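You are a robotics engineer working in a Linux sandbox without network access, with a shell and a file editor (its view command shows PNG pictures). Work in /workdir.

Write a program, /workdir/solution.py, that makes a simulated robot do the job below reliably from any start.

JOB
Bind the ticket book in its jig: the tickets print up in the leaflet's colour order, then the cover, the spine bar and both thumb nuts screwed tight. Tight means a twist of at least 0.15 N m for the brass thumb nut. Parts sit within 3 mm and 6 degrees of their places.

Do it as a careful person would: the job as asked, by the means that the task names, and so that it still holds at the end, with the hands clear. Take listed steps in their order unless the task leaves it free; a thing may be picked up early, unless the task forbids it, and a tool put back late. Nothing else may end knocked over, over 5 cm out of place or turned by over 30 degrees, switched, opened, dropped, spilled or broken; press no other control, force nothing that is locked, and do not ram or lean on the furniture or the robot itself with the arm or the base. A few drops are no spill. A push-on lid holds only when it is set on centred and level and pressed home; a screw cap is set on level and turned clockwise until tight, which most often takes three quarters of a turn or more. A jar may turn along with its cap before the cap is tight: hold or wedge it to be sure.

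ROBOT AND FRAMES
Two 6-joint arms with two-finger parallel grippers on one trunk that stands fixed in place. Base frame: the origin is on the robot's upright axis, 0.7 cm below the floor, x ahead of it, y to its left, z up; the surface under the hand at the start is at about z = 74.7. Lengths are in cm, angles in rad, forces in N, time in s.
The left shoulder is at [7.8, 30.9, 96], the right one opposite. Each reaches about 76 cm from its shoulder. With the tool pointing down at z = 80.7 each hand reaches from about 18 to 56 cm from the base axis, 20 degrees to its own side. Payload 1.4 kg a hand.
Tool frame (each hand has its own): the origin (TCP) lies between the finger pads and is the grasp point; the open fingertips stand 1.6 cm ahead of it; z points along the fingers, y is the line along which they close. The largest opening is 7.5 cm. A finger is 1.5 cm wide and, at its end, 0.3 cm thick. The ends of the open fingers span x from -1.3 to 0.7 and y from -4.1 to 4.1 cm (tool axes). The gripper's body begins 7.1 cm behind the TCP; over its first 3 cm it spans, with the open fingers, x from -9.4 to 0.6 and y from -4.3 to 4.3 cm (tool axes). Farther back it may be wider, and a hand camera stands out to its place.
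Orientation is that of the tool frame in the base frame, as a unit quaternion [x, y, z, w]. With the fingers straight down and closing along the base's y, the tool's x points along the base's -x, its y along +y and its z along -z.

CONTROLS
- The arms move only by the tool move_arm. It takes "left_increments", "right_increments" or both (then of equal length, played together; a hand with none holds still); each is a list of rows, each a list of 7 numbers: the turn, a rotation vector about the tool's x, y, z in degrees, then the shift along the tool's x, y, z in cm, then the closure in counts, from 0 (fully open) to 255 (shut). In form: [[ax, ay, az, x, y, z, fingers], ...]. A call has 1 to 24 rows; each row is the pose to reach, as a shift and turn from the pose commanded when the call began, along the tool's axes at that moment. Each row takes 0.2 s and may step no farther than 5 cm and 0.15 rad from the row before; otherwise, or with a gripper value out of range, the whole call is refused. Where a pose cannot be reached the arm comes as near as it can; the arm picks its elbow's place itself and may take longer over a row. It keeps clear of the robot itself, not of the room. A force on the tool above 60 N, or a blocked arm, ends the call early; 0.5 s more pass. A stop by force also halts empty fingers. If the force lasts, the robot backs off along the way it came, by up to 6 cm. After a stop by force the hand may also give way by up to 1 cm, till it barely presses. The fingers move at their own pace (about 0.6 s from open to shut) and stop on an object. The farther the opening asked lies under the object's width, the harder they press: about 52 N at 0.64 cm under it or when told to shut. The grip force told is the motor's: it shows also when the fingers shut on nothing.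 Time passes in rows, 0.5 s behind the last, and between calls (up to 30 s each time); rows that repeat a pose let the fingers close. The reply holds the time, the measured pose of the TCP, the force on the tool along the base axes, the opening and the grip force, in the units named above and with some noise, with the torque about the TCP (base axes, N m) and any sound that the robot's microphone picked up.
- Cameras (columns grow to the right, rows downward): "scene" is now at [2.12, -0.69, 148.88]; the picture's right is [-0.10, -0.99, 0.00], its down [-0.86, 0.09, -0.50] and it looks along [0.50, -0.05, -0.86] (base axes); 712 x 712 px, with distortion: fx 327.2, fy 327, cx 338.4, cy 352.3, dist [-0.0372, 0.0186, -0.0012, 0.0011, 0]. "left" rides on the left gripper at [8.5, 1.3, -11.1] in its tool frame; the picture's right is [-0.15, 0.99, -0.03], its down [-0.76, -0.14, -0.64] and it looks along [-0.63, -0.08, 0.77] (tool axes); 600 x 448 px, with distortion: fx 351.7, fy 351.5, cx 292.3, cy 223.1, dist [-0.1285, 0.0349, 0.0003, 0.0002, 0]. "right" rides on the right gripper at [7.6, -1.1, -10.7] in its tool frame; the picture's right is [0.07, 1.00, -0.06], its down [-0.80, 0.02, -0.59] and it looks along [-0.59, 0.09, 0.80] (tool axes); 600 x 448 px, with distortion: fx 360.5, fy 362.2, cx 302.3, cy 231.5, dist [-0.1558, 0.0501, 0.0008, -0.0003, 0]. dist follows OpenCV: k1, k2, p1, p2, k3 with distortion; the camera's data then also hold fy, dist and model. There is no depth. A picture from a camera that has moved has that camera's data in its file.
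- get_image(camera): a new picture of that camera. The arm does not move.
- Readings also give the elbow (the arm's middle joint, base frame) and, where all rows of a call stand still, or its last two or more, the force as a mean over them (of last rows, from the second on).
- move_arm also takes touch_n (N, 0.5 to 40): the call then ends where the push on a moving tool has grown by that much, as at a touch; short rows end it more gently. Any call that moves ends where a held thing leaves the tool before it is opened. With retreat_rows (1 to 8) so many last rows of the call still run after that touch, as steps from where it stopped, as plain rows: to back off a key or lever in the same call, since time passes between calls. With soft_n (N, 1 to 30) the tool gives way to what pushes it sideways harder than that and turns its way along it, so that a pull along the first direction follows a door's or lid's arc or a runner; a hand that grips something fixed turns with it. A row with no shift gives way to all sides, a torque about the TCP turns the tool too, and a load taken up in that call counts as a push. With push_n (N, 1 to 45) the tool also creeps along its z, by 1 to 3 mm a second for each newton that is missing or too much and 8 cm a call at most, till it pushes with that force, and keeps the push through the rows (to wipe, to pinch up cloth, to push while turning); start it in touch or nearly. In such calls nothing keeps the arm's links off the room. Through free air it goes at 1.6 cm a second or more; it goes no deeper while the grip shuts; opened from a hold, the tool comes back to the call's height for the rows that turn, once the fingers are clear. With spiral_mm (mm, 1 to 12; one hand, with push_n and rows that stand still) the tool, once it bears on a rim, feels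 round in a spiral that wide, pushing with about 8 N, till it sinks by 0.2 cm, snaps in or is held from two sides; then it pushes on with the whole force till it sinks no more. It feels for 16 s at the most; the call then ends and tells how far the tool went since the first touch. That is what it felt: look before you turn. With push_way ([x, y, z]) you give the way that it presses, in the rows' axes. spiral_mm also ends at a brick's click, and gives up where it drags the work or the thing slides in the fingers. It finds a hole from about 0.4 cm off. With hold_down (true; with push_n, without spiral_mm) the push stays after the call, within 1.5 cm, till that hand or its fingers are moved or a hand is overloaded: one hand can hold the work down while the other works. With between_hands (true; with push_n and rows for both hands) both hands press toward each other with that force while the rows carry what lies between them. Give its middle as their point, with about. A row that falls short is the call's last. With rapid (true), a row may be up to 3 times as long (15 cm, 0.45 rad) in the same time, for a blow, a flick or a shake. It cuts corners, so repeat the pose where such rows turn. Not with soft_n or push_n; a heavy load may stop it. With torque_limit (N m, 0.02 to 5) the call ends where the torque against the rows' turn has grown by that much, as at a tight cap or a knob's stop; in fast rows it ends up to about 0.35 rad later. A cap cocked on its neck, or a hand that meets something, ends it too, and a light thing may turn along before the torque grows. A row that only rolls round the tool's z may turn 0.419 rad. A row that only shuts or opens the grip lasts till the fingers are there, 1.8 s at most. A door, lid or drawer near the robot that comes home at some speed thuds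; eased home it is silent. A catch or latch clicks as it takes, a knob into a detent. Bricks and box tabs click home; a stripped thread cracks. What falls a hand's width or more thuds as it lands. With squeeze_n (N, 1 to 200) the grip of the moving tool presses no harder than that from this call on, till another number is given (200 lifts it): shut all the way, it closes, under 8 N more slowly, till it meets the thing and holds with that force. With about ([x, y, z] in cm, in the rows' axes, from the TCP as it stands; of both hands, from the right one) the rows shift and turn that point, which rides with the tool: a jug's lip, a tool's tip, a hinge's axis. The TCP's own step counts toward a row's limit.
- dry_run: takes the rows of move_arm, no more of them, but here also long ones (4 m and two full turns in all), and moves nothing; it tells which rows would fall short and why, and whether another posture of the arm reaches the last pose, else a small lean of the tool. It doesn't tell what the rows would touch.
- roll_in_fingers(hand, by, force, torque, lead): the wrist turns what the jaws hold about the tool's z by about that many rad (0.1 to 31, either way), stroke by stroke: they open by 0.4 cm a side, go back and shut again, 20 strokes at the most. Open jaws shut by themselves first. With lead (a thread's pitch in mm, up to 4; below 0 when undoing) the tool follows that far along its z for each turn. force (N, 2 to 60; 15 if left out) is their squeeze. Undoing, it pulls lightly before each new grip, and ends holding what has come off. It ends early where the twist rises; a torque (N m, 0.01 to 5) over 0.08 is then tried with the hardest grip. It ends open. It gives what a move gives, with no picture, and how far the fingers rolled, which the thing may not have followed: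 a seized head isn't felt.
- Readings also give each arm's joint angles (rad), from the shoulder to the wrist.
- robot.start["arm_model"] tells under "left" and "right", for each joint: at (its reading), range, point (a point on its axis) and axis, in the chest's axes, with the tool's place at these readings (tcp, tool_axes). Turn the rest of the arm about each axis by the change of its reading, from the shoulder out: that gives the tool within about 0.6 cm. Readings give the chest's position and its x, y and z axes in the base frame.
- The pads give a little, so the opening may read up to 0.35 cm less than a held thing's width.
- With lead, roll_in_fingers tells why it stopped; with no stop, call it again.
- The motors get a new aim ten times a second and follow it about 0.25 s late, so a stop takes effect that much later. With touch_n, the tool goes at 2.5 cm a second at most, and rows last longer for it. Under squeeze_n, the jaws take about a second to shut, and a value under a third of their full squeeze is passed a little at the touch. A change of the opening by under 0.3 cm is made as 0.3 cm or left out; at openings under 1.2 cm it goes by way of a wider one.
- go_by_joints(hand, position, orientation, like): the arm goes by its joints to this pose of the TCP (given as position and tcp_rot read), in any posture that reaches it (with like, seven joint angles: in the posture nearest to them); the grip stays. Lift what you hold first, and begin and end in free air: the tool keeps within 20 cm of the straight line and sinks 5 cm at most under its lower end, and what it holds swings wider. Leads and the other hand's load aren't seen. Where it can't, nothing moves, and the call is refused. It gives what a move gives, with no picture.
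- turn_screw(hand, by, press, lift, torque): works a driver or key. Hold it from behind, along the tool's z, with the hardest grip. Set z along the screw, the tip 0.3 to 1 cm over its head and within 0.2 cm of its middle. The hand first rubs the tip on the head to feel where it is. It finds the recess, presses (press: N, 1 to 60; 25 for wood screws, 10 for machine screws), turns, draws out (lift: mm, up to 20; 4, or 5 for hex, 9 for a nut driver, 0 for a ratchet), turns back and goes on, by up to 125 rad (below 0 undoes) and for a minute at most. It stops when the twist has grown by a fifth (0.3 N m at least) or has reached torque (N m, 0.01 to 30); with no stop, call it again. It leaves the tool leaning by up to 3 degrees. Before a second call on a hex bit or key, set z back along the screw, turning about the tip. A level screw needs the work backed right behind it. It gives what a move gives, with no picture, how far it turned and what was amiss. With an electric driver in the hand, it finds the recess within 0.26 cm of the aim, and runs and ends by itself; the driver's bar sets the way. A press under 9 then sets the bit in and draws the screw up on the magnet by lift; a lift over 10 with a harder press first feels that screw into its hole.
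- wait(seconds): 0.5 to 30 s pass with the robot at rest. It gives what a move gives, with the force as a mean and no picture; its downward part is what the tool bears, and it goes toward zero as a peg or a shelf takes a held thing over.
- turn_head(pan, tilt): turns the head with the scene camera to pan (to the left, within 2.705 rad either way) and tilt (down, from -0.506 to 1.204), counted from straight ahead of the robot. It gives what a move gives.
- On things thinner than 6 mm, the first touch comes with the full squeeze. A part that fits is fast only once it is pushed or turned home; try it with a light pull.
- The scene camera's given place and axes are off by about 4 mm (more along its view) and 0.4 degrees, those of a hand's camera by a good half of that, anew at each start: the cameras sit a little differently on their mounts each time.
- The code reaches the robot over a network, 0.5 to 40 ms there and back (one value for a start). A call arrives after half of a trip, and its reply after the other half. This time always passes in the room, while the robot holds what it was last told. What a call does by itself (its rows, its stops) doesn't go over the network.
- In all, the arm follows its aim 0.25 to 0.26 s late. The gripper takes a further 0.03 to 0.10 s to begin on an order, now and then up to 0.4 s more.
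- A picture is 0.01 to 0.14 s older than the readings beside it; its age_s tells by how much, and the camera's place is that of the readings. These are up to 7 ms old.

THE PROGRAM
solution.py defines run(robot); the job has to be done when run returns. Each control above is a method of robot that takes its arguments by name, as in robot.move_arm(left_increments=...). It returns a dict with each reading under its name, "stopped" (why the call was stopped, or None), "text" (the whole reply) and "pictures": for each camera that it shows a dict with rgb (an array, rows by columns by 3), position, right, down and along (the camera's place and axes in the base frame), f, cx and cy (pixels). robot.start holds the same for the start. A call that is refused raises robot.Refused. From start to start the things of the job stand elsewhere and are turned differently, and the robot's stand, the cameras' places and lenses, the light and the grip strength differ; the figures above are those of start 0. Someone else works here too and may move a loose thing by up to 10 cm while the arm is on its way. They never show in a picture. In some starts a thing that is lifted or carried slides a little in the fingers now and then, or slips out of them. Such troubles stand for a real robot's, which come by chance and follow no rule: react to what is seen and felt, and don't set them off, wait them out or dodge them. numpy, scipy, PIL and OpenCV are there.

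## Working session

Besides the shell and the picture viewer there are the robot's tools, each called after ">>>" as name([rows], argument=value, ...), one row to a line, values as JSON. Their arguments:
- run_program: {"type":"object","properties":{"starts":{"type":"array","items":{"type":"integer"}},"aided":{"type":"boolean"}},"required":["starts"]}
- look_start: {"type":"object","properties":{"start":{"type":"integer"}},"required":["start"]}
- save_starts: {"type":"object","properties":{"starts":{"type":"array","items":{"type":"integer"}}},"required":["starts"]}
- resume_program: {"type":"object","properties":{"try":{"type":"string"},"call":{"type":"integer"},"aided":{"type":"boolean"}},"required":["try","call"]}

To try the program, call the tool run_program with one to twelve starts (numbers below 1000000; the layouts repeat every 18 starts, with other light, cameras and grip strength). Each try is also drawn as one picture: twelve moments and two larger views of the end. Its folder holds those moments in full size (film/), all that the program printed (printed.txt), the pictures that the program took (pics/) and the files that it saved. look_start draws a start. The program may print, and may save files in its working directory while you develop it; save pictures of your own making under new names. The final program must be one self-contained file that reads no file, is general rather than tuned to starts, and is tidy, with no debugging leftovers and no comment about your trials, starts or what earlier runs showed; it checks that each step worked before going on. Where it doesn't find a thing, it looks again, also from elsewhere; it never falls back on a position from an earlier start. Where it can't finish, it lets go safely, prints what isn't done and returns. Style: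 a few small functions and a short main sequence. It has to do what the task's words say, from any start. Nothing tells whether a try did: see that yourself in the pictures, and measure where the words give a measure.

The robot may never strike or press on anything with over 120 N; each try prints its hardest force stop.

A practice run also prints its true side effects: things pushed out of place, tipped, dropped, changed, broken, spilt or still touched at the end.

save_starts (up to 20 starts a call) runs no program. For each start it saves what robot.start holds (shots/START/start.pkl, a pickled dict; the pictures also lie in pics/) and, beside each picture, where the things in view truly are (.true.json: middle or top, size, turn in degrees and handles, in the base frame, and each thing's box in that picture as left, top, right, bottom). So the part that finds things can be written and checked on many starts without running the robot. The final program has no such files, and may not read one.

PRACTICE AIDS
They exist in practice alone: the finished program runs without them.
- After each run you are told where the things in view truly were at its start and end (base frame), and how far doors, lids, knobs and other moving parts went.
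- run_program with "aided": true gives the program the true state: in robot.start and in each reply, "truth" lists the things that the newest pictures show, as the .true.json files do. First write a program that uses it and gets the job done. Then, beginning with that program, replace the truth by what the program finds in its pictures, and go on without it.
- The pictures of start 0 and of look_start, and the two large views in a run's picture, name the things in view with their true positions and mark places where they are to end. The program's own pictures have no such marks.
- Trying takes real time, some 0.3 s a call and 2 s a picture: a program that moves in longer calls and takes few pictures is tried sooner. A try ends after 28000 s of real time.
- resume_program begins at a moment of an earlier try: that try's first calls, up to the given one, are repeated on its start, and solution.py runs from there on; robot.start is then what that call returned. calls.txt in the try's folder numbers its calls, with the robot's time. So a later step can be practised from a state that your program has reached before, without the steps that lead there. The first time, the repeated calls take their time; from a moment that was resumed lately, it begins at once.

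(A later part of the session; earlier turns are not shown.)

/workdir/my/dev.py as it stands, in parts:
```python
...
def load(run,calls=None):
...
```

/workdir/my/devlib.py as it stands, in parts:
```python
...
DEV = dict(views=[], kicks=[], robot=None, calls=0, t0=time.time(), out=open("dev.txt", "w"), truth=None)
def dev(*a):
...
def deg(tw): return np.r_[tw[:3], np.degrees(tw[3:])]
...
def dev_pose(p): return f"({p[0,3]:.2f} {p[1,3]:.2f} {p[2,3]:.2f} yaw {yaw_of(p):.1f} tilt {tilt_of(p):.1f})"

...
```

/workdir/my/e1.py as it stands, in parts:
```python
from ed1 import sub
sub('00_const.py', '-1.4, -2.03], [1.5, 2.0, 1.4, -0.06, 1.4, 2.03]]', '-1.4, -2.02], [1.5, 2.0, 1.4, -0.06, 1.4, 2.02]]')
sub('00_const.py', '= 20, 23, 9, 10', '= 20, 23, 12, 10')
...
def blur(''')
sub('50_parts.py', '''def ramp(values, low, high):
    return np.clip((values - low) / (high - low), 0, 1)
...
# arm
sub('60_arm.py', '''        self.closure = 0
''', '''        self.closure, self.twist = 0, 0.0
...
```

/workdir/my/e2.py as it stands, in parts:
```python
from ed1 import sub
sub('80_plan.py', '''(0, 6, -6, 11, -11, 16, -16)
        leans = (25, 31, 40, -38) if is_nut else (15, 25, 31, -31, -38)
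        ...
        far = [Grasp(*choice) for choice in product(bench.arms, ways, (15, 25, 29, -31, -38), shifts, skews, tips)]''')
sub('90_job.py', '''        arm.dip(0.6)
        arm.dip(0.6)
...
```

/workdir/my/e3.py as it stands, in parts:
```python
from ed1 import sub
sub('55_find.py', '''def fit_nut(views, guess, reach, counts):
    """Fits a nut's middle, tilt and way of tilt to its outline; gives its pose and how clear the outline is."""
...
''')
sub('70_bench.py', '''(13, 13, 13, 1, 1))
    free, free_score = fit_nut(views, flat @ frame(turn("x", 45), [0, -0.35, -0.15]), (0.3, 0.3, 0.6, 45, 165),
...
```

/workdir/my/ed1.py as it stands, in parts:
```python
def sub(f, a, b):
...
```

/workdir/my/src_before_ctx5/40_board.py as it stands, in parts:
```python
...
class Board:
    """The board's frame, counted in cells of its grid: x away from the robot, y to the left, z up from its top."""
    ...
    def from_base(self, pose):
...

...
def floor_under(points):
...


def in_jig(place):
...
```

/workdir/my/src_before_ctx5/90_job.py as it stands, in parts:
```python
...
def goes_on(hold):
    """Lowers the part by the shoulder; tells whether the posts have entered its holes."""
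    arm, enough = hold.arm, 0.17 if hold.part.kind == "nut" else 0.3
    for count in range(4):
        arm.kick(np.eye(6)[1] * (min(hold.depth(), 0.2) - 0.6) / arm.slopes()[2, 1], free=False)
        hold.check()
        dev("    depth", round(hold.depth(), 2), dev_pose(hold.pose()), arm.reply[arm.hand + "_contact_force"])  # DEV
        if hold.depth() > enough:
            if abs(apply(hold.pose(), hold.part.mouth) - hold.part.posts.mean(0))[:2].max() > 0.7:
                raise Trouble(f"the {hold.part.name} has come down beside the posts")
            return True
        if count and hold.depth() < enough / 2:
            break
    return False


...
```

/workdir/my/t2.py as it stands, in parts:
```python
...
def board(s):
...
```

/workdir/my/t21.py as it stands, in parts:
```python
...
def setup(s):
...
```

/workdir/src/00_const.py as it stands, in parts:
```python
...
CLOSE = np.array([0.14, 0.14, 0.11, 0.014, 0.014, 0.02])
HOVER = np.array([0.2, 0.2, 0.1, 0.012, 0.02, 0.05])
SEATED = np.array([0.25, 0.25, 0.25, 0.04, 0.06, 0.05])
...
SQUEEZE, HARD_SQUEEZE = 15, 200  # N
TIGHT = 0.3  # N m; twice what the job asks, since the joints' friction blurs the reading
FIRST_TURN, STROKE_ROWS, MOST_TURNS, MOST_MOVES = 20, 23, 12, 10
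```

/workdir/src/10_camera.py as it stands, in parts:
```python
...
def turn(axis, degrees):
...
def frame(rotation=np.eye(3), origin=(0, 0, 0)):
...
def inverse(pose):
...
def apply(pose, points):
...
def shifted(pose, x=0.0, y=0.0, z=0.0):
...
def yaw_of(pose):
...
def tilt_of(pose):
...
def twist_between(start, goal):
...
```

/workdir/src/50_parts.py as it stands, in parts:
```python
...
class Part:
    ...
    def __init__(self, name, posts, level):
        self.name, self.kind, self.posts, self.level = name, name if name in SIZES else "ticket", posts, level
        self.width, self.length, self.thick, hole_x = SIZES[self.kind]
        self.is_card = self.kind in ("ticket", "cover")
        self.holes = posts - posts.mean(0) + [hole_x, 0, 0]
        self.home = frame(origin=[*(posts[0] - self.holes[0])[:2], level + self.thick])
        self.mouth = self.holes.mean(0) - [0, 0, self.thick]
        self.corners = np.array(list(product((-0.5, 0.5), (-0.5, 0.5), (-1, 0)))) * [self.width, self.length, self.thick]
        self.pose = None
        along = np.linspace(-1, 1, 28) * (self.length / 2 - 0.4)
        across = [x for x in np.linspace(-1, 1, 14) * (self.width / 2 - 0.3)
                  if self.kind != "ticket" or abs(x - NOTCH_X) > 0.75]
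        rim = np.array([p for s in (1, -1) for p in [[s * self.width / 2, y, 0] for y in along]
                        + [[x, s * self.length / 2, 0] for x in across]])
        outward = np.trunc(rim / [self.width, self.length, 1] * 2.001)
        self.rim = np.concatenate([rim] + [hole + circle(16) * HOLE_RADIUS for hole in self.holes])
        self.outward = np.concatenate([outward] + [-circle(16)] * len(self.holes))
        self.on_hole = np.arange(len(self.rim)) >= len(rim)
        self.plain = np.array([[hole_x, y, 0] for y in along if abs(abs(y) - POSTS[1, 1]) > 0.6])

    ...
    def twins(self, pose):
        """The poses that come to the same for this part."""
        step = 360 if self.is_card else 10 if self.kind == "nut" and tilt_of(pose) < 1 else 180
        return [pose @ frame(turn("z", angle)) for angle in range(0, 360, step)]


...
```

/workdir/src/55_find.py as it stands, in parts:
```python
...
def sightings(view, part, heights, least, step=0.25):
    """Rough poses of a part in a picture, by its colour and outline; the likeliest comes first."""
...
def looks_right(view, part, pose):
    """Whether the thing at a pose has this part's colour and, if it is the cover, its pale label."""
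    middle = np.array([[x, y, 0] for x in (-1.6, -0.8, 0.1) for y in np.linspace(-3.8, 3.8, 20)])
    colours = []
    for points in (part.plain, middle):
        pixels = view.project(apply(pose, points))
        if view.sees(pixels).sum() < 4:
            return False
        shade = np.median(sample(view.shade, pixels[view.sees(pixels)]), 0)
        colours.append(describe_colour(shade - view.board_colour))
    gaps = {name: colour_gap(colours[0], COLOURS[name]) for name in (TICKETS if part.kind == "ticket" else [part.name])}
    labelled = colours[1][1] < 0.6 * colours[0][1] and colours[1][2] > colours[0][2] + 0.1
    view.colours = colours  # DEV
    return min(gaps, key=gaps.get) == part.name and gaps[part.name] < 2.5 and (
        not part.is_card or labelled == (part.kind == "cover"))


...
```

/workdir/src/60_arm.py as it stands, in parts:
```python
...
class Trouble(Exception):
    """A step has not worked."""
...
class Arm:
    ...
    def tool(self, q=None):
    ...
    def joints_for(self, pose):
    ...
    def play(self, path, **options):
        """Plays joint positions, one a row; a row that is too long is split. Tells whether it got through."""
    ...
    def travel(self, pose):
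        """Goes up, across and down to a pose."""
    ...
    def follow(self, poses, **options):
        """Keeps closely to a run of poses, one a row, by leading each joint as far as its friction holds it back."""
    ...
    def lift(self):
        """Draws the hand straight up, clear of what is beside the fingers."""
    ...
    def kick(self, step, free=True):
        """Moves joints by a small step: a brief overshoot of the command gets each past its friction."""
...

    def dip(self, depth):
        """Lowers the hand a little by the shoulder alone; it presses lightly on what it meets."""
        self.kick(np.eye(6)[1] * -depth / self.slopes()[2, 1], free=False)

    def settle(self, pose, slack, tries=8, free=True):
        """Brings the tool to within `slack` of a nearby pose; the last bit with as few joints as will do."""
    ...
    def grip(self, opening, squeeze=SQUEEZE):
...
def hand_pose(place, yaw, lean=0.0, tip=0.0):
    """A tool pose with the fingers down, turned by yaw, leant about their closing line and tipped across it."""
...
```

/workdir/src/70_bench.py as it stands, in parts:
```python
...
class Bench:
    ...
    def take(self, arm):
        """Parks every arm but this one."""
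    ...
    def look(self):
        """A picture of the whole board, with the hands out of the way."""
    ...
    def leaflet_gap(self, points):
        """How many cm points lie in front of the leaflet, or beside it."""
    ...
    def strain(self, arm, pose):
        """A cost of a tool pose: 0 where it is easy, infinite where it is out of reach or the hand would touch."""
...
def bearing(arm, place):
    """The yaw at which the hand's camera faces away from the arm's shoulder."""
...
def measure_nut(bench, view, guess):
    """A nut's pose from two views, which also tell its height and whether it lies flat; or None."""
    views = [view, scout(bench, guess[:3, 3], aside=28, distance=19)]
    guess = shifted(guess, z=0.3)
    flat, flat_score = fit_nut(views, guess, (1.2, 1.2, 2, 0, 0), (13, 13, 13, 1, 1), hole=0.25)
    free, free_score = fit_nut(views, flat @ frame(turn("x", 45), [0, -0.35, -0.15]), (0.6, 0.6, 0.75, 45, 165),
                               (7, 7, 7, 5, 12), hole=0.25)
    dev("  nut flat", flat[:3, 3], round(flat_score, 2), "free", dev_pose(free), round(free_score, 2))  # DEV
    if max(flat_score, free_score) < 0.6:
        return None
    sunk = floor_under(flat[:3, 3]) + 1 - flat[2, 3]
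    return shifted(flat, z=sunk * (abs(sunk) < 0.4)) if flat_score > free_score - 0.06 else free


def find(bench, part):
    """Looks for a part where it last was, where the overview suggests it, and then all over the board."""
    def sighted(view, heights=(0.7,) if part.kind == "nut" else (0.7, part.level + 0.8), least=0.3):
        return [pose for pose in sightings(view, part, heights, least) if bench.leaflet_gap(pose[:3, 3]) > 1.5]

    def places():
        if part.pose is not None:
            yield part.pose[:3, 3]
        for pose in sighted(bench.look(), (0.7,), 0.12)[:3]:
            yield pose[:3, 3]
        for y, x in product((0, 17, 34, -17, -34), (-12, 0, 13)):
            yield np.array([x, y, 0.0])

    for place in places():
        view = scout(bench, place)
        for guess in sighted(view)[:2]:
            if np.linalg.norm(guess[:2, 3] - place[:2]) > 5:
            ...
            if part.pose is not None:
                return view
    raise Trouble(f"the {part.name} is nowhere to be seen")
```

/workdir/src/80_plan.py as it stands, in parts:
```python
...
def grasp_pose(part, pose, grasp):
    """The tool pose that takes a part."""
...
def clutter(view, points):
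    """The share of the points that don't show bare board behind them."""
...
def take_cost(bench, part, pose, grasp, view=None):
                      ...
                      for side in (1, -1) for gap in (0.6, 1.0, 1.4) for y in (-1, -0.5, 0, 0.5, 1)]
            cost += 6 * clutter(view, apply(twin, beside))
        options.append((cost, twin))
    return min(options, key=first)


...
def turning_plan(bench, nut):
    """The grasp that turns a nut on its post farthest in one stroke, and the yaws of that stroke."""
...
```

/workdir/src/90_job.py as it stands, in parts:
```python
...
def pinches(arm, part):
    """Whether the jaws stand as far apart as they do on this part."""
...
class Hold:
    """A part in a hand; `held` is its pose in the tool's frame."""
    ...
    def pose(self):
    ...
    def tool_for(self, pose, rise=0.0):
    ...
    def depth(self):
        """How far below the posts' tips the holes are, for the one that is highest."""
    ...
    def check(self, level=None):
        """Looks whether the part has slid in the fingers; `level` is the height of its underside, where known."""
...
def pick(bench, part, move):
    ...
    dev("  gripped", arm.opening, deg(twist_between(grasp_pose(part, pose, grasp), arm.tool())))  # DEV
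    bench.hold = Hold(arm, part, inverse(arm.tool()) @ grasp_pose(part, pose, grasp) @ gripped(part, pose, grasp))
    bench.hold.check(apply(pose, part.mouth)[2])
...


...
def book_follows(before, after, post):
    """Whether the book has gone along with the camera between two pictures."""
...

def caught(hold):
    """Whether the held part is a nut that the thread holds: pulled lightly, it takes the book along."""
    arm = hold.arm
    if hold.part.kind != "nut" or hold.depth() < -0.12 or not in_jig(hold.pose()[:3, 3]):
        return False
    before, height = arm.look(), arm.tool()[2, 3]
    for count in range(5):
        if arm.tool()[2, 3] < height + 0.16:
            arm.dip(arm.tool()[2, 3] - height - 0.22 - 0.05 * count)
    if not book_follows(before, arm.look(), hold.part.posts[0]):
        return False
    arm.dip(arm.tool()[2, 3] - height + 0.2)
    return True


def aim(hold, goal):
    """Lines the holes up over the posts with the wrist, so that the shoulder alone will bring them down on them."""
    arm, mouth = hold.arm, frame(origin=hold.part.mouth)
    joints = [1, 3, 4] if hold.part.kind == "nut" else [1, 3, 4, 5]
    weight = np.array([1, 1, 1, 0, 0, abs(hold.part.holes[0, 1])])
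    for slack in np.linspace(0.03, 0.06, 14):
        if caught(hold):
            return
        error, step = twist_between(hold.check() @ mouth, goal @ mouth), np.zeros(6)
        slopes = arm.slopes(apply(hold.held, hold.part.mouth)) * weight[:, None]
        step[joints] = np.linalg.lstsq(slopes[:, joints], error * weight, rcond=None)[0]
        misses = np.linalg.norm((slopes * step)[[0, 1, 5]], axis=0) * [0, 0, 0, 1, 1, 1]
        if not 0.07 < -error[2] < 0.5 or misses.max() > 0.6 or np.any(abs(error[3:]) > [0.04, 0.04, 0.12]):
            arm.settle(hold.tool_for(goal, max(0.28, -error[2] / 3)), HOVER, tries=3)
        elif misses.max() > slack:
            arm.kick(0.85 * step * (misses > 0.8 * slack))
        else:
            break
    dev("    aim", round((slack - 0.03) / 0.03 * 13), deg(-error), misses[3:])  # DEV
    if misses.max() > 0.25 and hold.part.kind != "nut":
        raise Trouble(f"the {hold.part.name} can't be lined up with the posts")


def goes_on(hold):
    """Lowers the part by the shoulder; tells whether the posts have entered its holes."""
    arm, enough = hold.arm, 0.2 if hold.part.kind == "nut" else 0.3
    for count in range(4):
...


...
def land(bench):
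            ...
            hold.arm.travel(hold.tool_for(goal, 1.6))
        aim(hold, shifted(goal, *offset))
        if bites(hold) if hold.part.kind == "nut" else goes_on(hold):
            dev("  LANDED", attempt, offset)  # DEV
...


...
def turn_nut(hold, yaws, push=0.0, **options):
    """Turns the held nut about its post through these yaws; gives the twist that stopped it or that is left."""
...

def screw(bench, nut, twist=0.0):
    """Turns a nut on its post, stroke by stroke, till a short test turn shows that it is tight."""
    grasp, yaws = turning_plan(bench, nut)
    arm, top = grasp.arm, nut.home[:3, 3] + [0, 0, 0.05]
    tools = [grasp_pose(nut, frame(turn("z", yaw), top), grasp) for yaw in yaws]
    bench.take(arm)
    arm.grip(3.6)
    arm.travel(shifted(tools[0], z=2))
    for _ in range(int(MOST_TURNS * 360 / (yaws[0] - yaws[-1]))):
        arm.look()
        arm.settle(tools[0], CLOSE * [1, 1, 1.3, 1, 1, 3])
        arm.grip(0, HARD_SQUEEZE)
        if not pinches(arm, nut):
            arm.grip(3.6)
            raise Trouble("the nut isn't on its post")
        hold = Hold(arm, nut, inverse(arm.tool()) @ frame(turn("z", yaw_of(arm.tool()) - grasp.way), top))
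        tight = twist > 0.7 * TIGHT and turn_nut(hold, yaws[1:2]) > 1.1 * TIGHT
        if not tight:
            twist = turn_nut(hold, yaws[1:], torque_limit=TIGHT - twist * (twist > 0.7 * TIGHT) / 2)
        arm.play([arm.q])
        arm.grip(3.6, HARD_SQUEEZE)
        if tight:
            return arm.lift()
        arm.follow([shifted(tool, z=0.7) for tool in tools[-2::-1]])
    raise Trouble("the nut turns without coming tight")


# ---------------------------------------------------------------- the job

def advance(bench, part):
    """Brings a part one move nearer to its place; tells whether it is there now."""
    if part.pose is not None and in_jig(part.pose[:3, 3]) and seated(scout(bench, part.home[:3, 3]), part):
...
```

```bash
cd /workdir; cp -r src src_025; cat > my/e60.py <<'EOF'
from ed1 import sub
J='90_job.py'
s=open('src/'+J).read()
a=s.index('def caught(hold):'); b=s.index('def goes_on(hold):')
s=s[:a]+'''def caught(hold):
    """Whether the held part is a nut that the thread holds: pulled lightly, it stays or takes the book along."""
    arm = hold.arm
    if hold.part.kind != "nut" or hold.depth() < -0.12 or not in_jig(hold.pose()[:3, 3]):
        return False
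    before, start = arm.look(), arm.tool()
    for count in range(7):
        if arm.tool()[2, 3] < start[2, 3] + 0.16:
            arm.dip(arm.tool()[2, 3] - start[2, 3] - 0.22 - 0.12 * count)
    dev("    pulled", round(arm.tool()[2, 3] - start[2, 3], 2))  # DEV
    if arm.tool()[2, 3] > start[2, 3] + 0.08 and not book_follows(before, arm.look(), hold.part.posts[0]):
        return False
    arm.dip(arm.tool()[2, 3] - start[2, 3] + 0.2)
    arm.settle(shifted(start, z=-0.05), CLOSE, tries=4, free=False)
    return True


def hover(hold, goal):
    """Brings the held part to where the shoulder alone would lift it from the goal."""
    arm = hold.arm
    for _ in range(2):
        hold.check()
        lifted = arm.joints_for(hold.tool_for(goal)) + np.eye(6)[1] * 0.7 / arm.slopes()[2, 1]
        arm.settle(arm.tool(lifted), HOVER, tries=4)


def aim(hold, goal):
    """Lines the holes up just over the posts with the wrist, so that the shoulder will bring them down on them."""
    arm, mouth, is_nut = hold.arm, frame(origin=hold.part.mouth), hold.part.kind == "nut"
    joints = [1, 3, 4] if is_nut else [1, 3, 4, 5]
    weight = np.array([1, 1, 1, 0, 0, abs(hold.part.holes[0, 1])])
    for slack in np.linspace(0.03, 0.06, 16):
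        error, step = twist_between(hold.check() @ mouth, goal @ mouth), np.zeros(6)
        slopes = arm.slopes(apply(hold.held, hold.part.mouth)) * weight[:, None]
        step[joints] = np.linalg.lstsq(slopes[:, joints], error * weight, rcond=None)[0]
        misses, height = np.linalg.norm((slopes * step)[[0, 1, 5]], axis=0) * [0, 0, 0, 1, 1, 1], -error[2]
        if DEV.get("aim"): dev("      aiming", round(height, 2), misses[3:])  # DEV
        if is_nut and height < 0.15:
            break
        if misses.max() > slack * (1 + 2 * (height > 0.55)) and height > 0.07:
            arm.kick(0.85 * step * (misses > 0.8 * slack))
        elif not 0.07 < height < 0.55:
            arm.dip(height - 0.35, free=True)
        else:
            break
    dev("    aim", round((slack - 0.03) / 0.03 * 15), deg(-error), misses[3:])  # DEV
    if misses.max() > 0.25 and not is_nut:
        raise Trouble(f"the {hold.part.name} can't be lined up with the posts")


'''+s[b:]
a=s.index('def screw(bench'); b=s.index('# ---------------------------------------------------------------- the job')
s=s[:a]+'''def screw(bench, nut, twist=0.0):
    """Turns a nut on its post, stroke by stroke, till a short test turn shows that it is tight."""
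    grasp, yaws = turning_plan(bench, nut)
    arm, top, turned, proof = grasp.arm, nut.home[:3, 3] + [0, 0, 0.05], 0, 1.1 * TIGHT
    tools = [grasp_pose(nut, frame(turn("z", yaw), top), grasp) for yaw in yaws]
    bench.take(arm)
    arm.grip(3.6)
    arm.travel(shifted(tools[0], z=2))
    while turned < 360 * MOST_TURNS:
        arm.look()
        arm.settle(tools[0], CLOSE * [1, 1, 1.3, 1, 1, 3])
        arm.grip(0, HARD_SQUEEZE)
        if not pinches(arm, nut):
            arm.grip(3.6)
            raise Trouble("the nut isn't on its post")
        hold, tight = Hold(arm, nut, inverse(arm.tool()) @ frame(turn("z", yaw_of(arm.tool()) - grasp.way), top)), False
        if twist > STIFF:
            tight, proof = turn_nut(hold, yaws[1:2]) > proof, max(proof - 0.02, STIFF)
        if not tight:
            twist = turn_nut(hold, yaws[1:], torque_limit=TIGHT - twist * (twist > STIFF) / 2)
        arm.play([arm.q])
        arm.grip(3.6, HARD_SQUEEZE)
        if tight:
            return arm.lift()
        reached = np.argmin([abs(twist_between(arm.tool(), tool)[5]) for tool in tools])
        arm.follow([shifted(tool, z=0.7) for tool in [tools[reached]] + tools[reached::-1]])
        turned += max(yaws[0] - yaws[reached], 45)
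    raise Trouble("the nut turns without coming tight")


'''+s[b:]
open('src/'+J,'w').write(s)
sub(J,'''        aim(hold, shifted(goal, *offset))
''','''        hover(hold, shifted(goal, *offset))
        aim(hold, shifted(goal, *offset))
''')
sub('00_const.py','HOVER = np.array([0.2, 0.2, 0.1,','HOVER = np.array([0.2, 0.2, 0.15,')
sub('00_const.py','''TIGHT = 0.3  # N m; twice what the job asks, since the joints' friction blurs the reading
FIRST_TURN, STROKE_ROWS, MOST_TURNS, MOST_MOVES = 20, 23, 12, 10''','''STIFF, TIGHT = 0.21, 0.3  # N m; more than the job asks, since the joints' friction blurs the reading
FIRST_TURN, STROKE_ROWS, MOST_TURNS, MOST_MOVES = 20, 23, 13, 10''')
sub(J,'hold.arm, 0.2 if hold.part.kind == "nut" else 0.3','hold.arm, 0.17 if hold.part.kind == "nut" else 0.3')
sub('60_arm.py','''    def dip(self, depth):
        """Lowers the hand a little by the shoulder alone; it presses lightly on what it meets."""
        self.kick(np.eye(6)[1] * -depth / self.slopes()[2, 1], free=False)''','''    def dip(self, depth, free=False):
        """Lowers the hand a little by the shoulder alone; it presses lightly on what it meets."""
        self.kick(np.eye(6)[1] * -depth / self.slopes()[2, 1], free)''')
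# dropped nut
sub('70_bench.py','if max(flat_score, free_score) < 0.6:','if max(flat_score, free_score) < 0.72:')
sub('50_parts.py','''        return [pose @ frame(turn("z", angle)) for angle in range(0, 360, step)]''','''        faces = [pose] + [pose @ frame(turn("x", 180), (0, 0, -self.thick))] * int(tilt_of(pose) > 60)
        return [face @ frame(turn("z", angle)) for face in faces for angle in range(0, 360, step)]''')
sub('80_plan.py','''            cost += 6 * clutter(view, apply(twin, beside))
''','''            beside = apply(twin, beside)
            cost += 6 * clutter(view, beside) + 12 * (floor_under(beside).max() > apply(twin, part.mouth / 2)[2])
''')
EOF
PYTHONPATH=my python3 my/e60.py; cat my/t20.py; grep -n "def tilt_of" -A4 src/*; grep -n "def yaw_of" -A3 src/*; cat src/30_kin.py; grep -n "nut flat" runs/025_*/dev.txt | awk '{print $1,$0}' | cut -c1-200 | awk -F'nut flat' '{split($1,a,"/"); print a[2], $2}' | head -70
```

```text
from t21 import *
for s in map(int,sys.argv[1:]):
    b,T=setup(s)
    out=[]; t=time.time()
    for x in all_things(s):
        n=short(x)
        if n not in COLOURS: continue
        p=mkpart(n); p.home[2,3]=4.55; P=T.from_base(frame(turn('z',x['yaw']+90),x['centre'])); P[2,3]=p.thick+.8*p.is_card; p.pose=P; line=n[:3]+':'
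        for i in range(3):
            try: m=plan(b,p,None)
            except Trouble: line+='FAIL'; break
            g=m.grasp; line+=f'{g.arm.hand[0]}{g.lean}'+(f's' if g.shift else '')+(f'k{g.skew}' if g.skew else '')+(f't{g.tip}' if g.tip else '')
            if m.final: goal=finish(b,p,g.arm,gripped(p,m.start,g))[1]; line+=f'h{tilt_of(goal):.0f}' if tilt_of(goal)>.5 else ''; break
            line+='>rail>' if m.goal[2,3]>.9 and p.is_card else f'>({m.goal[0,3]:.0f},{m.goal[1,3]:.0f})>'; p.pose=m.goal
        out.append(line)
    for k in (0,1):
        g,st=turning_plan(b,Part('nut',POSTS[k:k+1],3.55)); out.append(f'turn:{g.arm.hand[0]}{g.lean}/{st[0]-st[-1]:.0f}')
    print(s,' '.join(out),f'{time.time()-t:.0f}s')
src/10_camera.py:40:def tilt_of(pose):
src/10_camera.py-41-    return np.degrees(np.arccos(min(abs(pose[2, 2]), 1)))
src/10_camera.py-42-
src/10_camera.py-43-
src/10_camera.py-44-def twist_between(start, goal):
src/10_camera.py:36:def yaw_of(pose):
src/10_camera.py-37-    return np.degrees(np.arctan2(-pose[0, 1], pose[1, 1]))
src/10_camera.py-38-
src/10_camera.py-39-


# ---------------------------------------------------------------- the arms' geometry

def forward(side, q, with_jacobian=False):
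    """The tool's pose for the joint angles q: swing, shoulder, elbow, wrist pitch, wrist yaw, roll."""
    rotation, point, columns = np.eye(3), ARM_BASE * [1, side, 1], []
    for angle, axis, link in zip(q, (2, 1, 1, 1, 0, 2), ARM_LINKS):
        columns.append((point, rotation[:, axis]))
        rotation = rotation @ cv2.Rodrigues(np.eye(3)[axis] * angle)[0]
        point = point + rotation @ link
    pose = frame(rotation @ DOWN, point)
    if not with_jacobian:
        return pose
    points, axes = np.array(columns).transpose(1, 0, 2)
    return pose, np.c_[np.cross(axes, point - points), axes].T


def backward(side, pose):
    """Joint angles for a tool pose, and how many cm of reach are left there."""
    rotation = pose[:3, :3] @ DOWN
    wrist = pose[:3, 3] - rotation @ ARM_LINKS[5] - ARM_BASE * [1, side, 1]
    swing = np.arctan2(wrist[1], wrist[0])
    rest = cv2.Rodrigues(np.array([0, 0, -swing]))[0] @ rotation
    pitch, yaw, roll = np.arctan2(rest[0, 2], rest[2, 2]), -np.arcsin(rest[1, 2]), np.arctan2(*rest[1, :2])
    out = np.hypot(*wrist[:2]) - ARM_LINKS[0, 0] - ARM_LINKS[3, 2] * np.sin(pitch)
    up = wrist[2] - ARM_LINKS[3, 2] * np.cos(pitch)
    upper, fore, span = ARM_LINKS[1, 2], np.linalg.norm(ARM_LINKS[2]), np.hypot(out, up)
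    bend = np.arccos(np.clip((span ** 2 - upper ** 2 - fore ** 2) / (2 * upper * fore), -1, 1))
    shoulder = np.arctan2(out, up) - np.arctan2(fore * np.sin(bend), upper + fore * np.cos(bend))
    elbow = bend - np.arctan2(ARM_LINKS[2, 0], ARM_LINKS[2, 2])
    return np.array([swing, shoulder, elbow, pitch - shoulder - elbow, yaw, roll]), upper + fore - span


def read_joints(reply, hand, side):
    """The joint readings, sharpened by the finer readings of the tool's pose."""
    told = reply[hand + "_joint angles"]
    q = (np.delete(told, 2) - np.array([0, 0, 1, 1, 1, 0]) * np.pi / 2) * [-side, 1, 1, 1, side, side]
    pose, jacobian = forward(side, q, True)
    read = frame(Rot.from_quat(reply[hand + "_tcp_rot"]).as_matrix(), reply[hand + "_position"])
    weight = np.array([0.06, 0.06, 0.06, 0.8, 0.8, 0.8])
    system = np.r_[jacobian * weight[:, None], np.eye(6)]
    return q + np.linalg.lstsq(system, np.r_[twist_between(pose, read) * weight, np.zeros(6)], rcond=None)[0]
025_start1  [15.23 -1.72  1.1 ] 0.83 free (15.28 -1.71 1.09 yaw 99.2 tilt 5.9) 0.83
025_start1  [15.69  9.12  1.03] 0.86 free (15.76 9.14 0.99 yaw 120.2 tilt 4.4) 0.87
025_start1  [17.63  8.83  0.29] 0.86 free (17.66 8.88 0.29 yaw 150.2 tilt 5.9) 0.86
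025_start1  [17.87  8.87  0.3 ] 0.83 free (17.31 8.74 -0.14 yaw 105.0 tilt 88.4) 0.88
025_start1  [18.21  8.92  0.31] 0.82 free (17.65 8.82 -0.14 yaw 102.3 tilt 86.5) 0.88
025_start1  [18.42  8.98  0.34] 0.82 free (18.18 8.87 0.26 yaw -63.8 tilt 32.5) 0.85
025_start1  [18.45  8.98  0.3 ] 0.82 free (17.89 8.88 -0.15 yaw 102.3 tilt 86.8) 0.88
025_start1  [18.69  9.    0.31] 0.83 free (18.12 8.90 -0.15 yaw 102.0 tilt 86.5) 0.88
025_start1  [18.82  9.02  0.33] 0.81 free (18.29 8.94 -0.17 yaw 99.8 tilt 85.1) 0.87
025_start1  [18.86  9.02  0.3 ] 0.82 free (18.30 8.89 -0.16 yaw 105.0 tilt 86.8) 0.87
025_start1  [18.83  9.    0.28] 0.82 free (19.25 9.09 -0.12 yaw 99.8 tilt 85.9) 0.88
025_start10  [-10.76 -22.39   1.01] 0.92 free (-10.88 -22.32 0.99 yaw -117.4 tilt 15.0) 0.92
025_start10  [-3.72  4.68  1.06] 0.89 free (-3.59 4.41 0.96 yaw 25.0 tilt 37.5) 0.87
025_start11  [-0.19  9.6   1.07] 0.9 free (-0.19 9.59 1.07 yaw 22.2 tilt 1.9) 0.9
025_start11  [15.79  5.82  0.89] 0.84 free (15.80 5.79 0.93 yaw 97.8 tilt 6.1) 0.84
025_start11  [17.62  6.11  0.26] 0.81 free (17.66 5.74 0.22 yaw 22.9 tilt 39.2) 0.85
025_start11  [ 6.32 11.25  1.26] 0.28 free (6.44 11.50 0.88 yaw -175.5 tilt 41.1) 0.38
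025_start11  [  7.76 -35.74   1.43] 0.22 free (8.06 -35.25 0.55 yaw 179.3 tilt 77.7) 0.33
025_start11  [17.64  6.13  0.24] 0.81 free (17.68 5.78 0.20 yaw 22.3 tilt 37.4) 0.85
025_start11  [ 6.33 11.25  1.28] 0.28 free (6.45 11.50 0.86 yaw 176.8 tilt 53.0) 0.37
025_start11  [17.64  6.13  0.24] 0.8 free (17.73 5.82 0.17 yaw 25.0 tilt 37.4) 0.84
025_start11  [ 6.33 11.27  1.28] 0.27 free (6.44 11.52 0.86 yaw -175.3 tilt 40.8) 0.38
025_start11  [17.62  6.11  0.26] 0.81 free (17.66 5.77 0.24 yaw 24.5 tilt 35.9) 0.84
025_start11  [17.67  6.15  0.22] 0.82 free (17.72 5.79 0.18 yaw 22.0 tilt 39.0) 0.86
025_start11  [17.68  6.15  0.22] 0.81 free (17.15 6.18 -0.30 yaw 82.8 tilt 84.0) 0.86
025_start11  [17.64  6.13  0.25] 0.81 free (17.68 5.78 0.21 yaw 22.0 tilt 37.4) 0.85
025_start11  [17.64  6.13  0.26] 0.81 free (17.69 5.78 0.23 yaw 25.7 tilt 37.6) 0.85
025_start11  [ 6.33 11.25  1.28] 0.28 free (6.45 11.50 0.86 yaw 176.8 tilt 53.1) 0.38
025_start11  [  8.3  -35.55   0.74] 0.22 free (7.91 -35.99 0.91 yaw -2.0 tilt 61.6) 0.34
025_start11  [17.62  6.11  0.26] 0.82 free (17.67 5.75 0.22 yaw 24.7 tilt 39.0) 0.85
025_start12  [13.56 11.82  1.05] 0.93 free (13.20 11.54 0.75 yaw -51.9 tilt 66.9) 0.92
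025_start12  [-14.79  -3.43   1.15] 0.93 free (-15.21 -3.37 0.91 yaw -97.5 tilt 58.7) 0.92
025_start13  [-14.31  11.85   1.04] 0.93 free (-14.68 12.10 0.76 yaw -122.7 tilt 63.3) 0.91
025_start13  [-7.3  -8.35  1.02] 0.97 free (-7.43 -8.37 0.96 yaw -82.2 tilt 15.3) 0.96
025_start13  [ 2.95  3.79 -0.07] 0.4 free (3.22 4.17 0.20 yaw 135.0 tilt 48.5) 0.44
025_start13  [6.63 2.18 2.61] 0.41 free (6.46 2.09 3.14 yaw 162.7 tilt 36.0) 0.57
025_start13  [5.42 4.09 2.29] 0.27 free (4.73 4.55 2.56 yaw -127.7 tilt 64.7) 0.4
025_start13  [ 6.69 -0.65  3.24] 0.7 free (6.88 -0.15 2.97 yaw 169.3 tilt 50.2) 0.82
025_start13  [-11.39  -1.15   2.96] 0.53 free (-11.16 -0.80 2.36 yaw 166.2 tilt 40.2) 0.62
025_start13  [-14.22  -1.6    3.11] 0.52 free (-14.61 -1.58 2.14 yaw -92.5 tilt 88.4) 0.72
025_start13  [-13.99  -1.38   1.13] 0.48 free (-14.36 -1.21 1.87 yaw -135.0 tilt 54.0) 0.64
025_start13  [-5.39  1.08  2.73] 0.5 free (-5.80 1.09 3.53 yaw -163.2 tilt 45.2) 0.62
025_start13  [-11.34   5.21   3.7 ] 0.84 free (-11.46 4.92 3.69 yaw -25.0 tilt 34.6) 0.84
025_start13  [12.71 -6.02  2.16] 0.79 free (12.81 -5.36 1.54 yaw -167.7 tilt 70.9) 0.81
025_start13  [ 9.55 -3.88  3.36] 0.74 free (9.86 -3.83 3.33 yaw 93.0 tilt 27.2) 0.78
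025_start14  [-12.44 -13.95   1.14] 0.87 free (-12.59 -13.94 1.12 yaw -94.7 tilt 16.6) 0.88
025_start14  [ 0.68 31.64  1.11] 0.89 free (0.41 31.79 1.00 yaw -117.2 tilt 38.1) 0.89
025_start15  [-13.84  -3.93   1.17] 0.79 free (-13.34 -3.87 0.86 yaw 96.2 tilt 65.1) 0.81
025_start15  [-2.42 -1.5   1.22] 0.71 free (-2.35 -1.59 1.20 yaw 39.5 tilt 13.5) 0.72
025_start18  [-13.52  23.66   2.47] 0.44 free (-13.53 23.69 2.42 yaw -168.2 tilt 8.1) 0.46
025_start18  [-9.69 14.3   1.14] 0.86 free (-10.08 14.19 0.88 yaw -74.6 tilt 54.7) 0.86
025_start18  [-12.34 -24.07   1.15] 0.94 free (-12.32 -24.10 1.14 yaw 20.8 tilt 4.0) 0.94
025_start2  [-12.79 -37.87   1.06] 0.94 free (-12.76 -37.96 1.05 yaw 12.2 tilt 11.6) 0.94
025_start2  [ 4.5 -2.2  3.7] 0.38 free (4.58 -1.90 3.40 yaw 152.5 tilt 84.0) 0.65
025_start2  [-4.13  0.18  2.41] 0.41 free (-3.89 -0.27 1.64 yaw -175.0 tilt 89.8) 0.55
025_start2  [-5.44 11.62  0.74] 0.26 free (-5.54 11.69 0.66 yaw -178.0 tilt 62.4) 0.39
025_start2  [-1.77  4.56  1.09] 0.47 free (-1.75 4.95 0.81 yaw 178.0 tilt 69.0) 0.59
025_start2  [  6.87 -10.06  -0.02] 0.26 free (6.84 -9.99 -0.12 yaw 179.5 tilt 55.0) 0.47
025_start2  [8.67 5.04 0.86] 0.29 free (8.50 5.46 1.31 yaw 125.0 tilt 51.5) 0.45
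025_start2  [ 1.99 -6.51  1.26] 0.28 free (1.63 -6.19 0.90 yaw -124.5 tilt 73.2) 0.38
025_start2  [-9.68 34.12  1.07] 0.95 free (-9.41 34.25 0.97 yaw 114.9 tilt 36.1) 0.94
025_start2  [ 6.69 -3.84  2.04] 0.88 free (6.74 -3.86 2.03 yaw 65.0 tilt 5.9) 0.88
025_start2  [ 6.73 -3.84  1.98] 0.88 free (6.71 -3.88 2.01 yaw 24.8 tilt 6.1) 0.89
025_start2  [ 6.72 -3.83  1.96] 0.89 free (6.82 -3.65 1.77 yaw -179.6 tilt 21.2) 0.9
025_start2  [ 6.69 -3.84  2.02] 0.89 free (6.71 -3.88 2.01 yaw 29.2 tilt 5.9) 0.9
025_start3  [-10.88 -25.32   1.11] 0.9 free (-11.10 -25.28 1.06 yaw -98.0 tilt 26.5) 0.89
025_start3  [-15.05  -7.11   1.11] 0.86 free (-14.66 -6.78 0.79 yaw 129.2 tilt 63.4) 0.82
025_start5  [-11.64  11.36   1.13] 0.82 free (-11.75 11.56 1.11 yaw -150.0 tilt 27.0) 0.84
025_start5  [14.25 21.32  1.04] 0.8 free (14.35 21.28 1.07 yaw 67.7 tilt 13.5) 0.82
```

```bash
cd /workdir; cat > my/e61.py <<'EOF'
from ed1 import sub
J='90_job.py'
sub('55_find.py','''    """Whether the thing at a pose has this part's colour and, if it is the cover, its pale label."""''','''    """Whether the thing at a pose has this part's colour; the cover has a pale label, and the bar is darker."""''')
sub('55_find.py','''    return min(gaps, key=gaps.get) == part.name and gaps[part.name] < 2.5 and (
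        not part.is_card or labelled == (part.kind == "cover"))''','''    marked = labelled == (part.kind == "cover") if part.is_card else colours[0][2] < 0.3 - 0.45 * in_jig(pose[:3, 3])
    return min(gaps, key=gaps.get) == part.name and gaps[part.name] < 2.5 and marked''')
sub('50_parts.py','''        self.pose = None
''','''        self.pose, self.misses = None, []
''')
sub('70_bench.py','''        return [pose for pose in sightings(view, part, heights, least) if bench.leaflet_gap(pose[:3, 3]) > 1.5]
''','''        return [pose for pose in sightings(view, part, heights, least) if bench.leaflet_gap(pose[:3, 3]) > 1.5
                and sum(np.linalg.norm((pose - miss)[:2, 3]) < 2 for miss in part.misses) < 2]
''')
sub('70_bench.py','''    """Looks for a part where it last was, where the overview suggests it, and then all over the board."""''',
'''    """Looks for a part where it last was, where the overview suggests it, and then all over the board.

    A place where the fingers have twice shut on nothing is passed over till all others are searched."""''')
sub('70_bench.py','''    raise Trouble(f"the {part.name} is nowhere to be seen")''','''    part.misses.clear()
    raise Trouble(f"the {part.name} is nowhere to be seen")''')
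sub(J,'''    bench.hold = Hold(arm, part, inverse(arm.tool()) @ grasp_pose''','''    part.misses += [] if pinches(arm, part) else [pose]
    bench.hold = Hold(arm, part, inverse(arm.tool()) @ grasp_pose''')
EOF
PYTHONPATH=my python3 my/e61.py; my/exp.sh ""; cat my/t21.py my/t36.py; cd my; python3 t20.py 11 29 16 17 34 35
```

```text
from dev import *
import dev as D
D.dev=lambda *a: None
def setup(s):
    class R: start=start(s)
    b=Bench(R); b.overview=View(R.start['pictures']['scene']); T=true_board(s) or b.board; b.board=T; b.place_overview()
    b.leaflet=T.to_base(frame(turn('y',33),(20,0,1)))
    for a in b.arms: a.board=T
    return b,T
if __name__=='__main__':
  for s in map(int,sys.argv[1:]):
    b,T=setup(s); print('layout',s,T.values)
    for x in all_things(s):
        n=short(x)
        if n not in COLOURS and n not in('back','leaflet'): continue
        P=T.from_base(frame(turn('z',x['yaw']+90),x['centre']))
        d=[np.hypot(*(np.array(x['centre'][:2])-[6,30*sd])) for sd in (1,-1)]
        if min(d)>48 or n in('leaflet',): print('  ',n,np.array(x['centre']),dev_pose(P),np.array(d), 'bearing',np.array([bearing(a,P[:3,3]) for a in b.arms]))
from dev import *
import dev as D, re
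for d in sorted(glob.glob('/workdir/runs/02[35]_*')):
    run=os.path.basename(d); lines=open(d+'/dev.txt').read().split('\n'); n=0
    if not os.path.exists(d+'/log.pkl'): continue
    calls=[v['call'] for v in pickle.load(open(d+'/log.pkl','rb'))['views']]
    for a,b in zip(lines,lines[1:]):
        if 'nut flat' in b and 'sighted' in a and n<(5 if run in('025_start1','023_start9','025_start11') else 1):
            n+=1; c=int(b[1:b.index(']')]); V=load(run,calls[calls.index(c)-1:calls.index(c)+1])
            if len(V)<2: continue
            g=frame(origin=list(map(float,re.search(r'\((\S+) (\S+) (\S+)',a).groups())))
            D.scout=lambda *a,**k:V[1]; D.dev=lambda *a:print(run[2:3],run[9:],c,*a[1:],end=' '); t=time.time()
            P=measure_nut(None,V[0],g); print('->',P is not None and round(tilt_of(P)),'| old',*re.findall(r'[\])] (0\.\d+)',b),round(time.time()-t,1))
11 red:r5 ora:r5 yel:r5 gre:l15>(-7,0)>r5 blu:l5>rail>r5 pur:l25k-10>(-7,0)>r5 pin:r-12h2 cov:l25sk10>(-7,0)>r5 bar:r5 nut:r15 nut:r25t-22>(-7,0)>r15 turn:r-24/150 turn:r-44/135 8s
29 red:r5 ora:r5 yel:r5 gre:l-5>(-11,3)>r5 blu:l5>rail>r5 pur:l25k-10>(-7,0)>r5 pin:r-12h2 cov:l-38k10>(-7,0)>r5 bar:r5 nut:r15 nut:r25t-22>(-7,0)>r15 turn:r-24/150 turn:r-44/135 8s
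16 red:r5 ora:r-5 yel:r5 gre:l-31h2 blu:l-31h2 pur:l5>rail>l-31h2 pin:r5 cov:r5 bar:r5 nut:r5 nut:r-31 turn:r-12/165 turn:r-12/165 3s
17 red:l-5 ora:r-25h2 yel:l5 gre:r-5>(-7,0)>l5 blu:l5 pur:r-25h2 pin:l5 cov:l5 bar:l5 nut:l5 nut:l25 turn:l-12/165 turn:l-12/165 3s
34 red:r5 ora:r-5 yel:r5 gre:l-31h2 blu:l-31h2 pur:l5>rail>l-31h2 pin:r5 cov:r5 bar:r5 nut:r5 nut:r-31 turn:r-12/165 turn:r-12/165 3s
35 red:l-5 ora:r-25h2 yel:l5 gre:r-5>(-7,0)>l5 blu:l5 pur:r-25h2 pin:l5 cov:l5 bar:l5 nut:l5 nut:l25 turn:l-12/165 turn:l-12/165 3s
```

```bash
cd /workdir/my; cat > t40.py <<'EOF'
from t21 import *
s=11
b,T=setup(s)
c=pickle.load(open('/workdir/runs/025_start11/cal.pkl','rb'))
b.leaflet=c['leaflet']; b.board=Board(*c['board'])
for a,(bv,a.mount,a.offsets,a.kicks) in zip(b.arms,c['arms']): a.board=Board(*bv)
print('leaflet', dev_pose(b.board.from_base(b.leaflet)), b.arms[1].offsets, b.arms[1].board.values)
place=np.array([15.79,5.82,0.2]); arm=b.arms[1]
way=turn('z',bearing(arm,place))[:,0]; print(bearing(arm,place))
for yaw in (-110,-90,-70,-45,0,45,70,90,110):
  for lean in (-15,0,15,25):
    line=''
    for tip in range(-48,49,6):
        spot=place+way*(1.6+abs(tip)/70)
        p=hand_pose(spot,bearing(arm,place)+yaw,lean,tip)@frame(origin=(0,0,-1.6))
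        st=[b.strain(arm,shifted(p,*d)) for d in ((0,0,0),(0,0,2.5),-5*way)]
        line+='%6.1f'%max(st)
    print('%4d %3d'%(yaw,lean),line)
EOF
python3 t40.py; timeout 500 python3 t36.py | cut -c1-170
```

```text
leaflet (19.22 -8.86 1.00 yaw 3.3 tilt 33.0) [-0.01  0.    0.01  0.01  0.01  0.  ] [ 49.5  -10.6   74.79  -4.57   0.98]
26.457502942913592
-110 -15    inf   inf   inf   inf   inf   inf   inf   inf   inf   inf   inf   inf   inf   inf   inf   inf   inf
-110   0    inf   inf   inf   inf   inf   inf   inf   inf   inf   inf   inf   inf   inf   inf   inf   inf   inf
-110  15    inf   inf   inf   inf   inf   inf   inf   inf   inf   inf   inf   inf   inf   inf   inf   inf   inf
-110  25    inf   inf   inf   inf   inf   inf   inf   inf   inf   inf   inf   inf   inf   inf   inf   inf   inf
 -90 -15    inf   inf   inf   inf   inf   inf   inf   inf   inf   inf   inf   inf   inf   inf   inf   inf   inf
 -90   0    inf   inf   inf   inf   inf   inf   inf   inf   inf   inf   inf   inf   inf   inf   inf   inf   inf
 -90  15    inf   inf   inf   inf   inf   inf   inf   inf   inf   inf   inf   inf   inf   inf   inf   inf   inf
 -90  25    inf   inf   inf   inf   inf   inf   inf   inf   inf   inf   inf   inf   inf   inf   inf   inf   inf
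 -70 -15    inf   inf   inf   inf   inf   inf   inf   inf   inf   inf   inf   inf   inf   inf   inf   inf   inf
 -70   0    inf   inf   inf   inf   inf   inf   inf   inf   inf   inf   inf   inf   inf   inf   inf   inf   inf
 -70  15    inf   inf   inf   inf   inf   inf   inf   inf   inf   inf   inf   inf   inf   inf   inf   inf   inf
 -70  25    inf   inf   inf   inf   inf   inf   inf   inf   inf   inf   inf   inf   inf   inf   inf   inf   inf
 -45 -15    inf   inf   inf   inf   inf   inf   inf   inf   inf   inf   inf   inf   inf   inf   inf   inf   inf
 -45   0    inf   inf   inf   inf   inf   inf   inf   inf   inf   inf   inf   inf   inf   inf   inf   inf   inf
 -45  15    inf   inf   inf   inf   inf   inf   inf   inf   inf   inf   inf   inf   inf   inf   inf   inf   inf
 -45  25    inf   inf   inf   inf   inf   inf   inf   inf   inf   inf   inf   inf   inf   inf   inf   inf   inf
   0 -15    inf   inf   inf   inf   inf   inf   inf   inf   inf   inf   inf   inf   inf   inf   inf   inf   inf
   0   0    inf   inf   inf   inf   inf   inf   inf   inf   inf   inf   inf   inf   inf   inf   inf   inf   inf
   0  15    inf   inf   inf   inf   inf   inf   inf   inf   inf   inf   inf   inf   inf   inf   inf   inf   inf
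   0  25    inf   inf   inf   inf   inf   inf   inf   inf   inf   inf   inf   inf   inf   inf   inf   inf   inf
  45 -15    inf   inf   inf   inf   inf   inf   inf   inf   inf   inf   inf   inf   inf   inf   inf   inf   inf
  45   0    inf   inf   inf   inf   inf   inf   inf   inf   inf   inf   inf   inf   inf   inf   inf   inf   inf
  45  15    inf   inf   inf   inf   inf   inf   inf   inf   inf   inf   inf   inf   inf   inf   inf   inf   inf
  45  25    inf   inf   inf   inf   inf   inf   inf   inf   inf   inf   inf   inf   inf   inf   inf   inf   inf
  70 -15    inf   inf   inf   inf   inf   inf   inf   inf   inf   inf   inf   inf   inf   inf   inf   inf   inf
  70   0    inf   inf   inf   inf   inf   inf   inf   inf   inf   inf   inf   inf   inf   inf   inf   inf   inf
  70  15    inf   inf   inf   inf   inf   inf   inf   inf   inf   inf   inf   inf   inf   inf   inf   inf   inf
  70  25    inf   inf   inf   inf   inf   inf   inf   inf   inf   inf   inf   inf   inf   inf   inf   inf   inf
  90 -15    inf   inf   inf   inf   inf   inf   inf   inf   inf   inf   inf   inf   inf   inf   inf   inf   inf
  90   0    inf   inf   inf   inf   inf   inf   inf   inf   inf   inf   inf   inf   inf   inf   inf   inf   inf
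  90  15    inf   inf   inf   inf   inf   inf   inf   inf   inf   inf   inf   inf   inf   inf   inf   inf   inf
  90  25    inf   inf   inf   inf   inf   inf   inf   inf   inf   inf   inf   inf   inf   inf   inf   inf   inf
 110 -15    inf   inf   inf   inf   inf   inf   inf   inf   inf   inf   inf   inf   inf   inf   inf   inf   inf
 110   0    inf   inf   inf   inf   inf   inf   inf   inf   inf   inf   inf   inf   inf   inf   inf   inf   inf
 110  15    inf   inf   inf   inf   inf   inf   inf   inf   inf   inf   inf   inf   inf   inf   inf   inf   inf
 110  25    inf   inf   inf   inf   inf   inf   inf   inf   inf   inf   inf   inf   inf   inf   inf   inf   inf
3 1 381 [15.25 -1.68  1.05] 1.07 free (15.25 -1.70 1.09 yaw 120.2 tilt 3.2) 1.07 -> 0 | old 0.82 0.82 0.7
3 11 517 [-0.2   9.61  1.05] 1.15 free (-0.21 9.58 1.09 yaw -161.8 tilt 0.3) 1.15 -> 0 | old 0.9 0.9 0.6
3 2 448 [-12.78 -37.89   1.11] 1.19 free (-12.82 -37.97 1.03 yaw 163.2 tilt 14.8) 1.19 -> 0 | old 0.94 0.94 0.6
3 4 447 [-12.34  -9.75   1.  ] 1.16 free (-12.36 -9.80 1.02 yaw 0.8 tilt 5.9) 1.16 -> 0 | old 0.91 0.89 0.6
3 5 405 [-11.62  11.34   1.07] 1.06 free (-11.71 11.44 1.15 yaw -151.8 tilt 13.3) 1.07 -> 0 | old 0.81 0.83 0.5
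3 6 972 [-11.43 -29.45   1.07] 1.16 free (-11.43 -29.40 1.06 yaw 176.6 tilt 5.0) 1.16 -> 0 | old 0.91 0.91 0.6
3 7 523 [-14.95 -24.16   1.  ] 1.15 free (-14.93 -24.16 0.98 yaw -90.2 tilt 1.9) 1.15 -> 0 | old 0.9 0.89 0.5
3 9 456 [-14.61  -2.73   1.11] 1.07 free (-14.63 -2.78 1.09 yaw -15.0 tilt 6.3) 1.08 -> 0 | old 0.83 0.83 0.6
3 9 639 [-16.97   4.09   1.1 ] 0.54 free (-17.12 4.14 0.92 yaw -112.5 tilt 24.1) 0.63 -> False | old 0.48 0.56 0.6
3 9 649 [2.1  6.21 1.54] 0.34 free (2.13 6.18 1.59 yaw 66.8 tilt 22.5) 0.44 -> False | old 0.31 0.34 0.6
3 9 656 [-18.21  -2.82   0.  ] 0.98 free (-18.21 -2.87 0.04 yaw 175.8 tilt 4.4) 0.98 -> 0 | old 0.73 0.73 0.6
5 1 465 [15.23 -1.72  1.1 ] 1.08 free (15.24 -1.71 1.09 yaw 120.2 tilt 1.6) 1.08 -> 0 | old 0.83 0.83 0.6
5 1 658 [15.69  9.12  1.03] 1.11 free (15.74 9.14 1.01 yaw 120.2 tilt 4.5) 1.12 -> 0 | old 0.86 0.87 0.5
5 1 684 [17.62  8.85  0.33] 0.8 free (17.05 8.87 -0.14 yaw 88.0 tilt 87.3) 1.07 -> 87 | old 0.86 0.86 0.5
5 1 723 [17.82  8.89  0.39] 0.77 free (18.26 9.00 -0.07 yaw 102.5 tilt 86.6) 1.1 -> 87 | old 0.83 0.88 0.5
5 1 761 [18.16  8.94  0.39] 0.78 free (17.65 8.82 -0.14 yaw 102.3 tilt 88.2) 1.1 -> 88 | old 0.82 0.88 0.5
5 10 518 [-10.76 -22.4    1.02] 1.17 free (-10.75 -22.45 1.00 yaw -168.2 tilt 6.0) 1.17 -> 0 | old 0.92 0.92 0.5
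5 11 621 [-0.2   9.6   1.07] 1.14 free (-0.22 9.55 1.08 yaw 159.2 tilt 4.2) 1.15 -> 0 | old 0.9 0.9 0.6
5 11 891 [15.75  5.8   0.91] 1.07 free (15.75 5.80 0.92 yaw 131.0 tilt 3.1) 1.07 -> 0 | old 0.84 0.84 0.6
5 11 932 [17.7   6.15  0.19] 0.76 free (17.10 6.12 -0.24 yaw 85.5 tilt 88.5) 1.04 -> 89 | old 0.81 0.85 0.6
5 11 946 [ 6.32 11.28  1.29] 0.36 free (6.53 11.66 0.66 yaw 176.8 tilt 53.8) 0.39 -> False | old 0.28 0.38 0.6
5 11 961 [  7.65 -35.55   1.63] 0.3 free (8.02 -35.29 0.69 yaw 179.3 tilt 76.4) 0.34 -> False | old 0.22 0.33 0.5
5 12 497 [13.57 11.82  1.05] 1.18 free (13.55 11.85 1.06 yaw -161.8 tilt 4.2) 1.18 -> 0 | old 0.93 0.92 0.6
5 13 748 [-14.31  11.86   1.04] 1.18 free (-14.31 11.90 1.03 yaw -168.2 tilt 3.4) 1.18 -> 0 | old 0.93 0.91 0.5
5 14 526 [-12.46 -13.97   1.16] 1.12 free (-12.51 -14.00 1.18 yaw 128.3 tilt 6.0) 1.13 -> 0 | old 0.87 0.88 0.6
5 15 531 [-13.84  -3.93   1.17] 1.04 free (-13.84 -3.84 1.25 yaw 172.2 tilt 9.8) 1.05 -> 0 | old 0.79 0.81 0.6
5 18 492 [-13.52  23.68   2.7 ] 0.57 free (-13.53 23.75 2.77 yaw -168.2 tilt 7.3) 0.59 -> False | old 0.44 0.46 0.6
5 2 516 [-12.8  -37.89   1.11] 1.19 free (-12.80 -37.98 1.05 yaw 171.8 tilt 13.3) 1.19 -> 0 | old 0.94 0.94 0.6
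5 3 773 [-10.86 -25.3    1.06] 1.14 free (-10.88 -25.32 1.06 yaw 148.7 tilt 2.9) 1.14 -> 0 | old 0.9 0.89 0.5
5 5 499 [-11.64  11.36   1.13] 1.07 free (-11.71 11.43 1.14 yaw -130.8 tilt 11.7) 1.08 -> 0 | old 0.82 0.84 0.6
```

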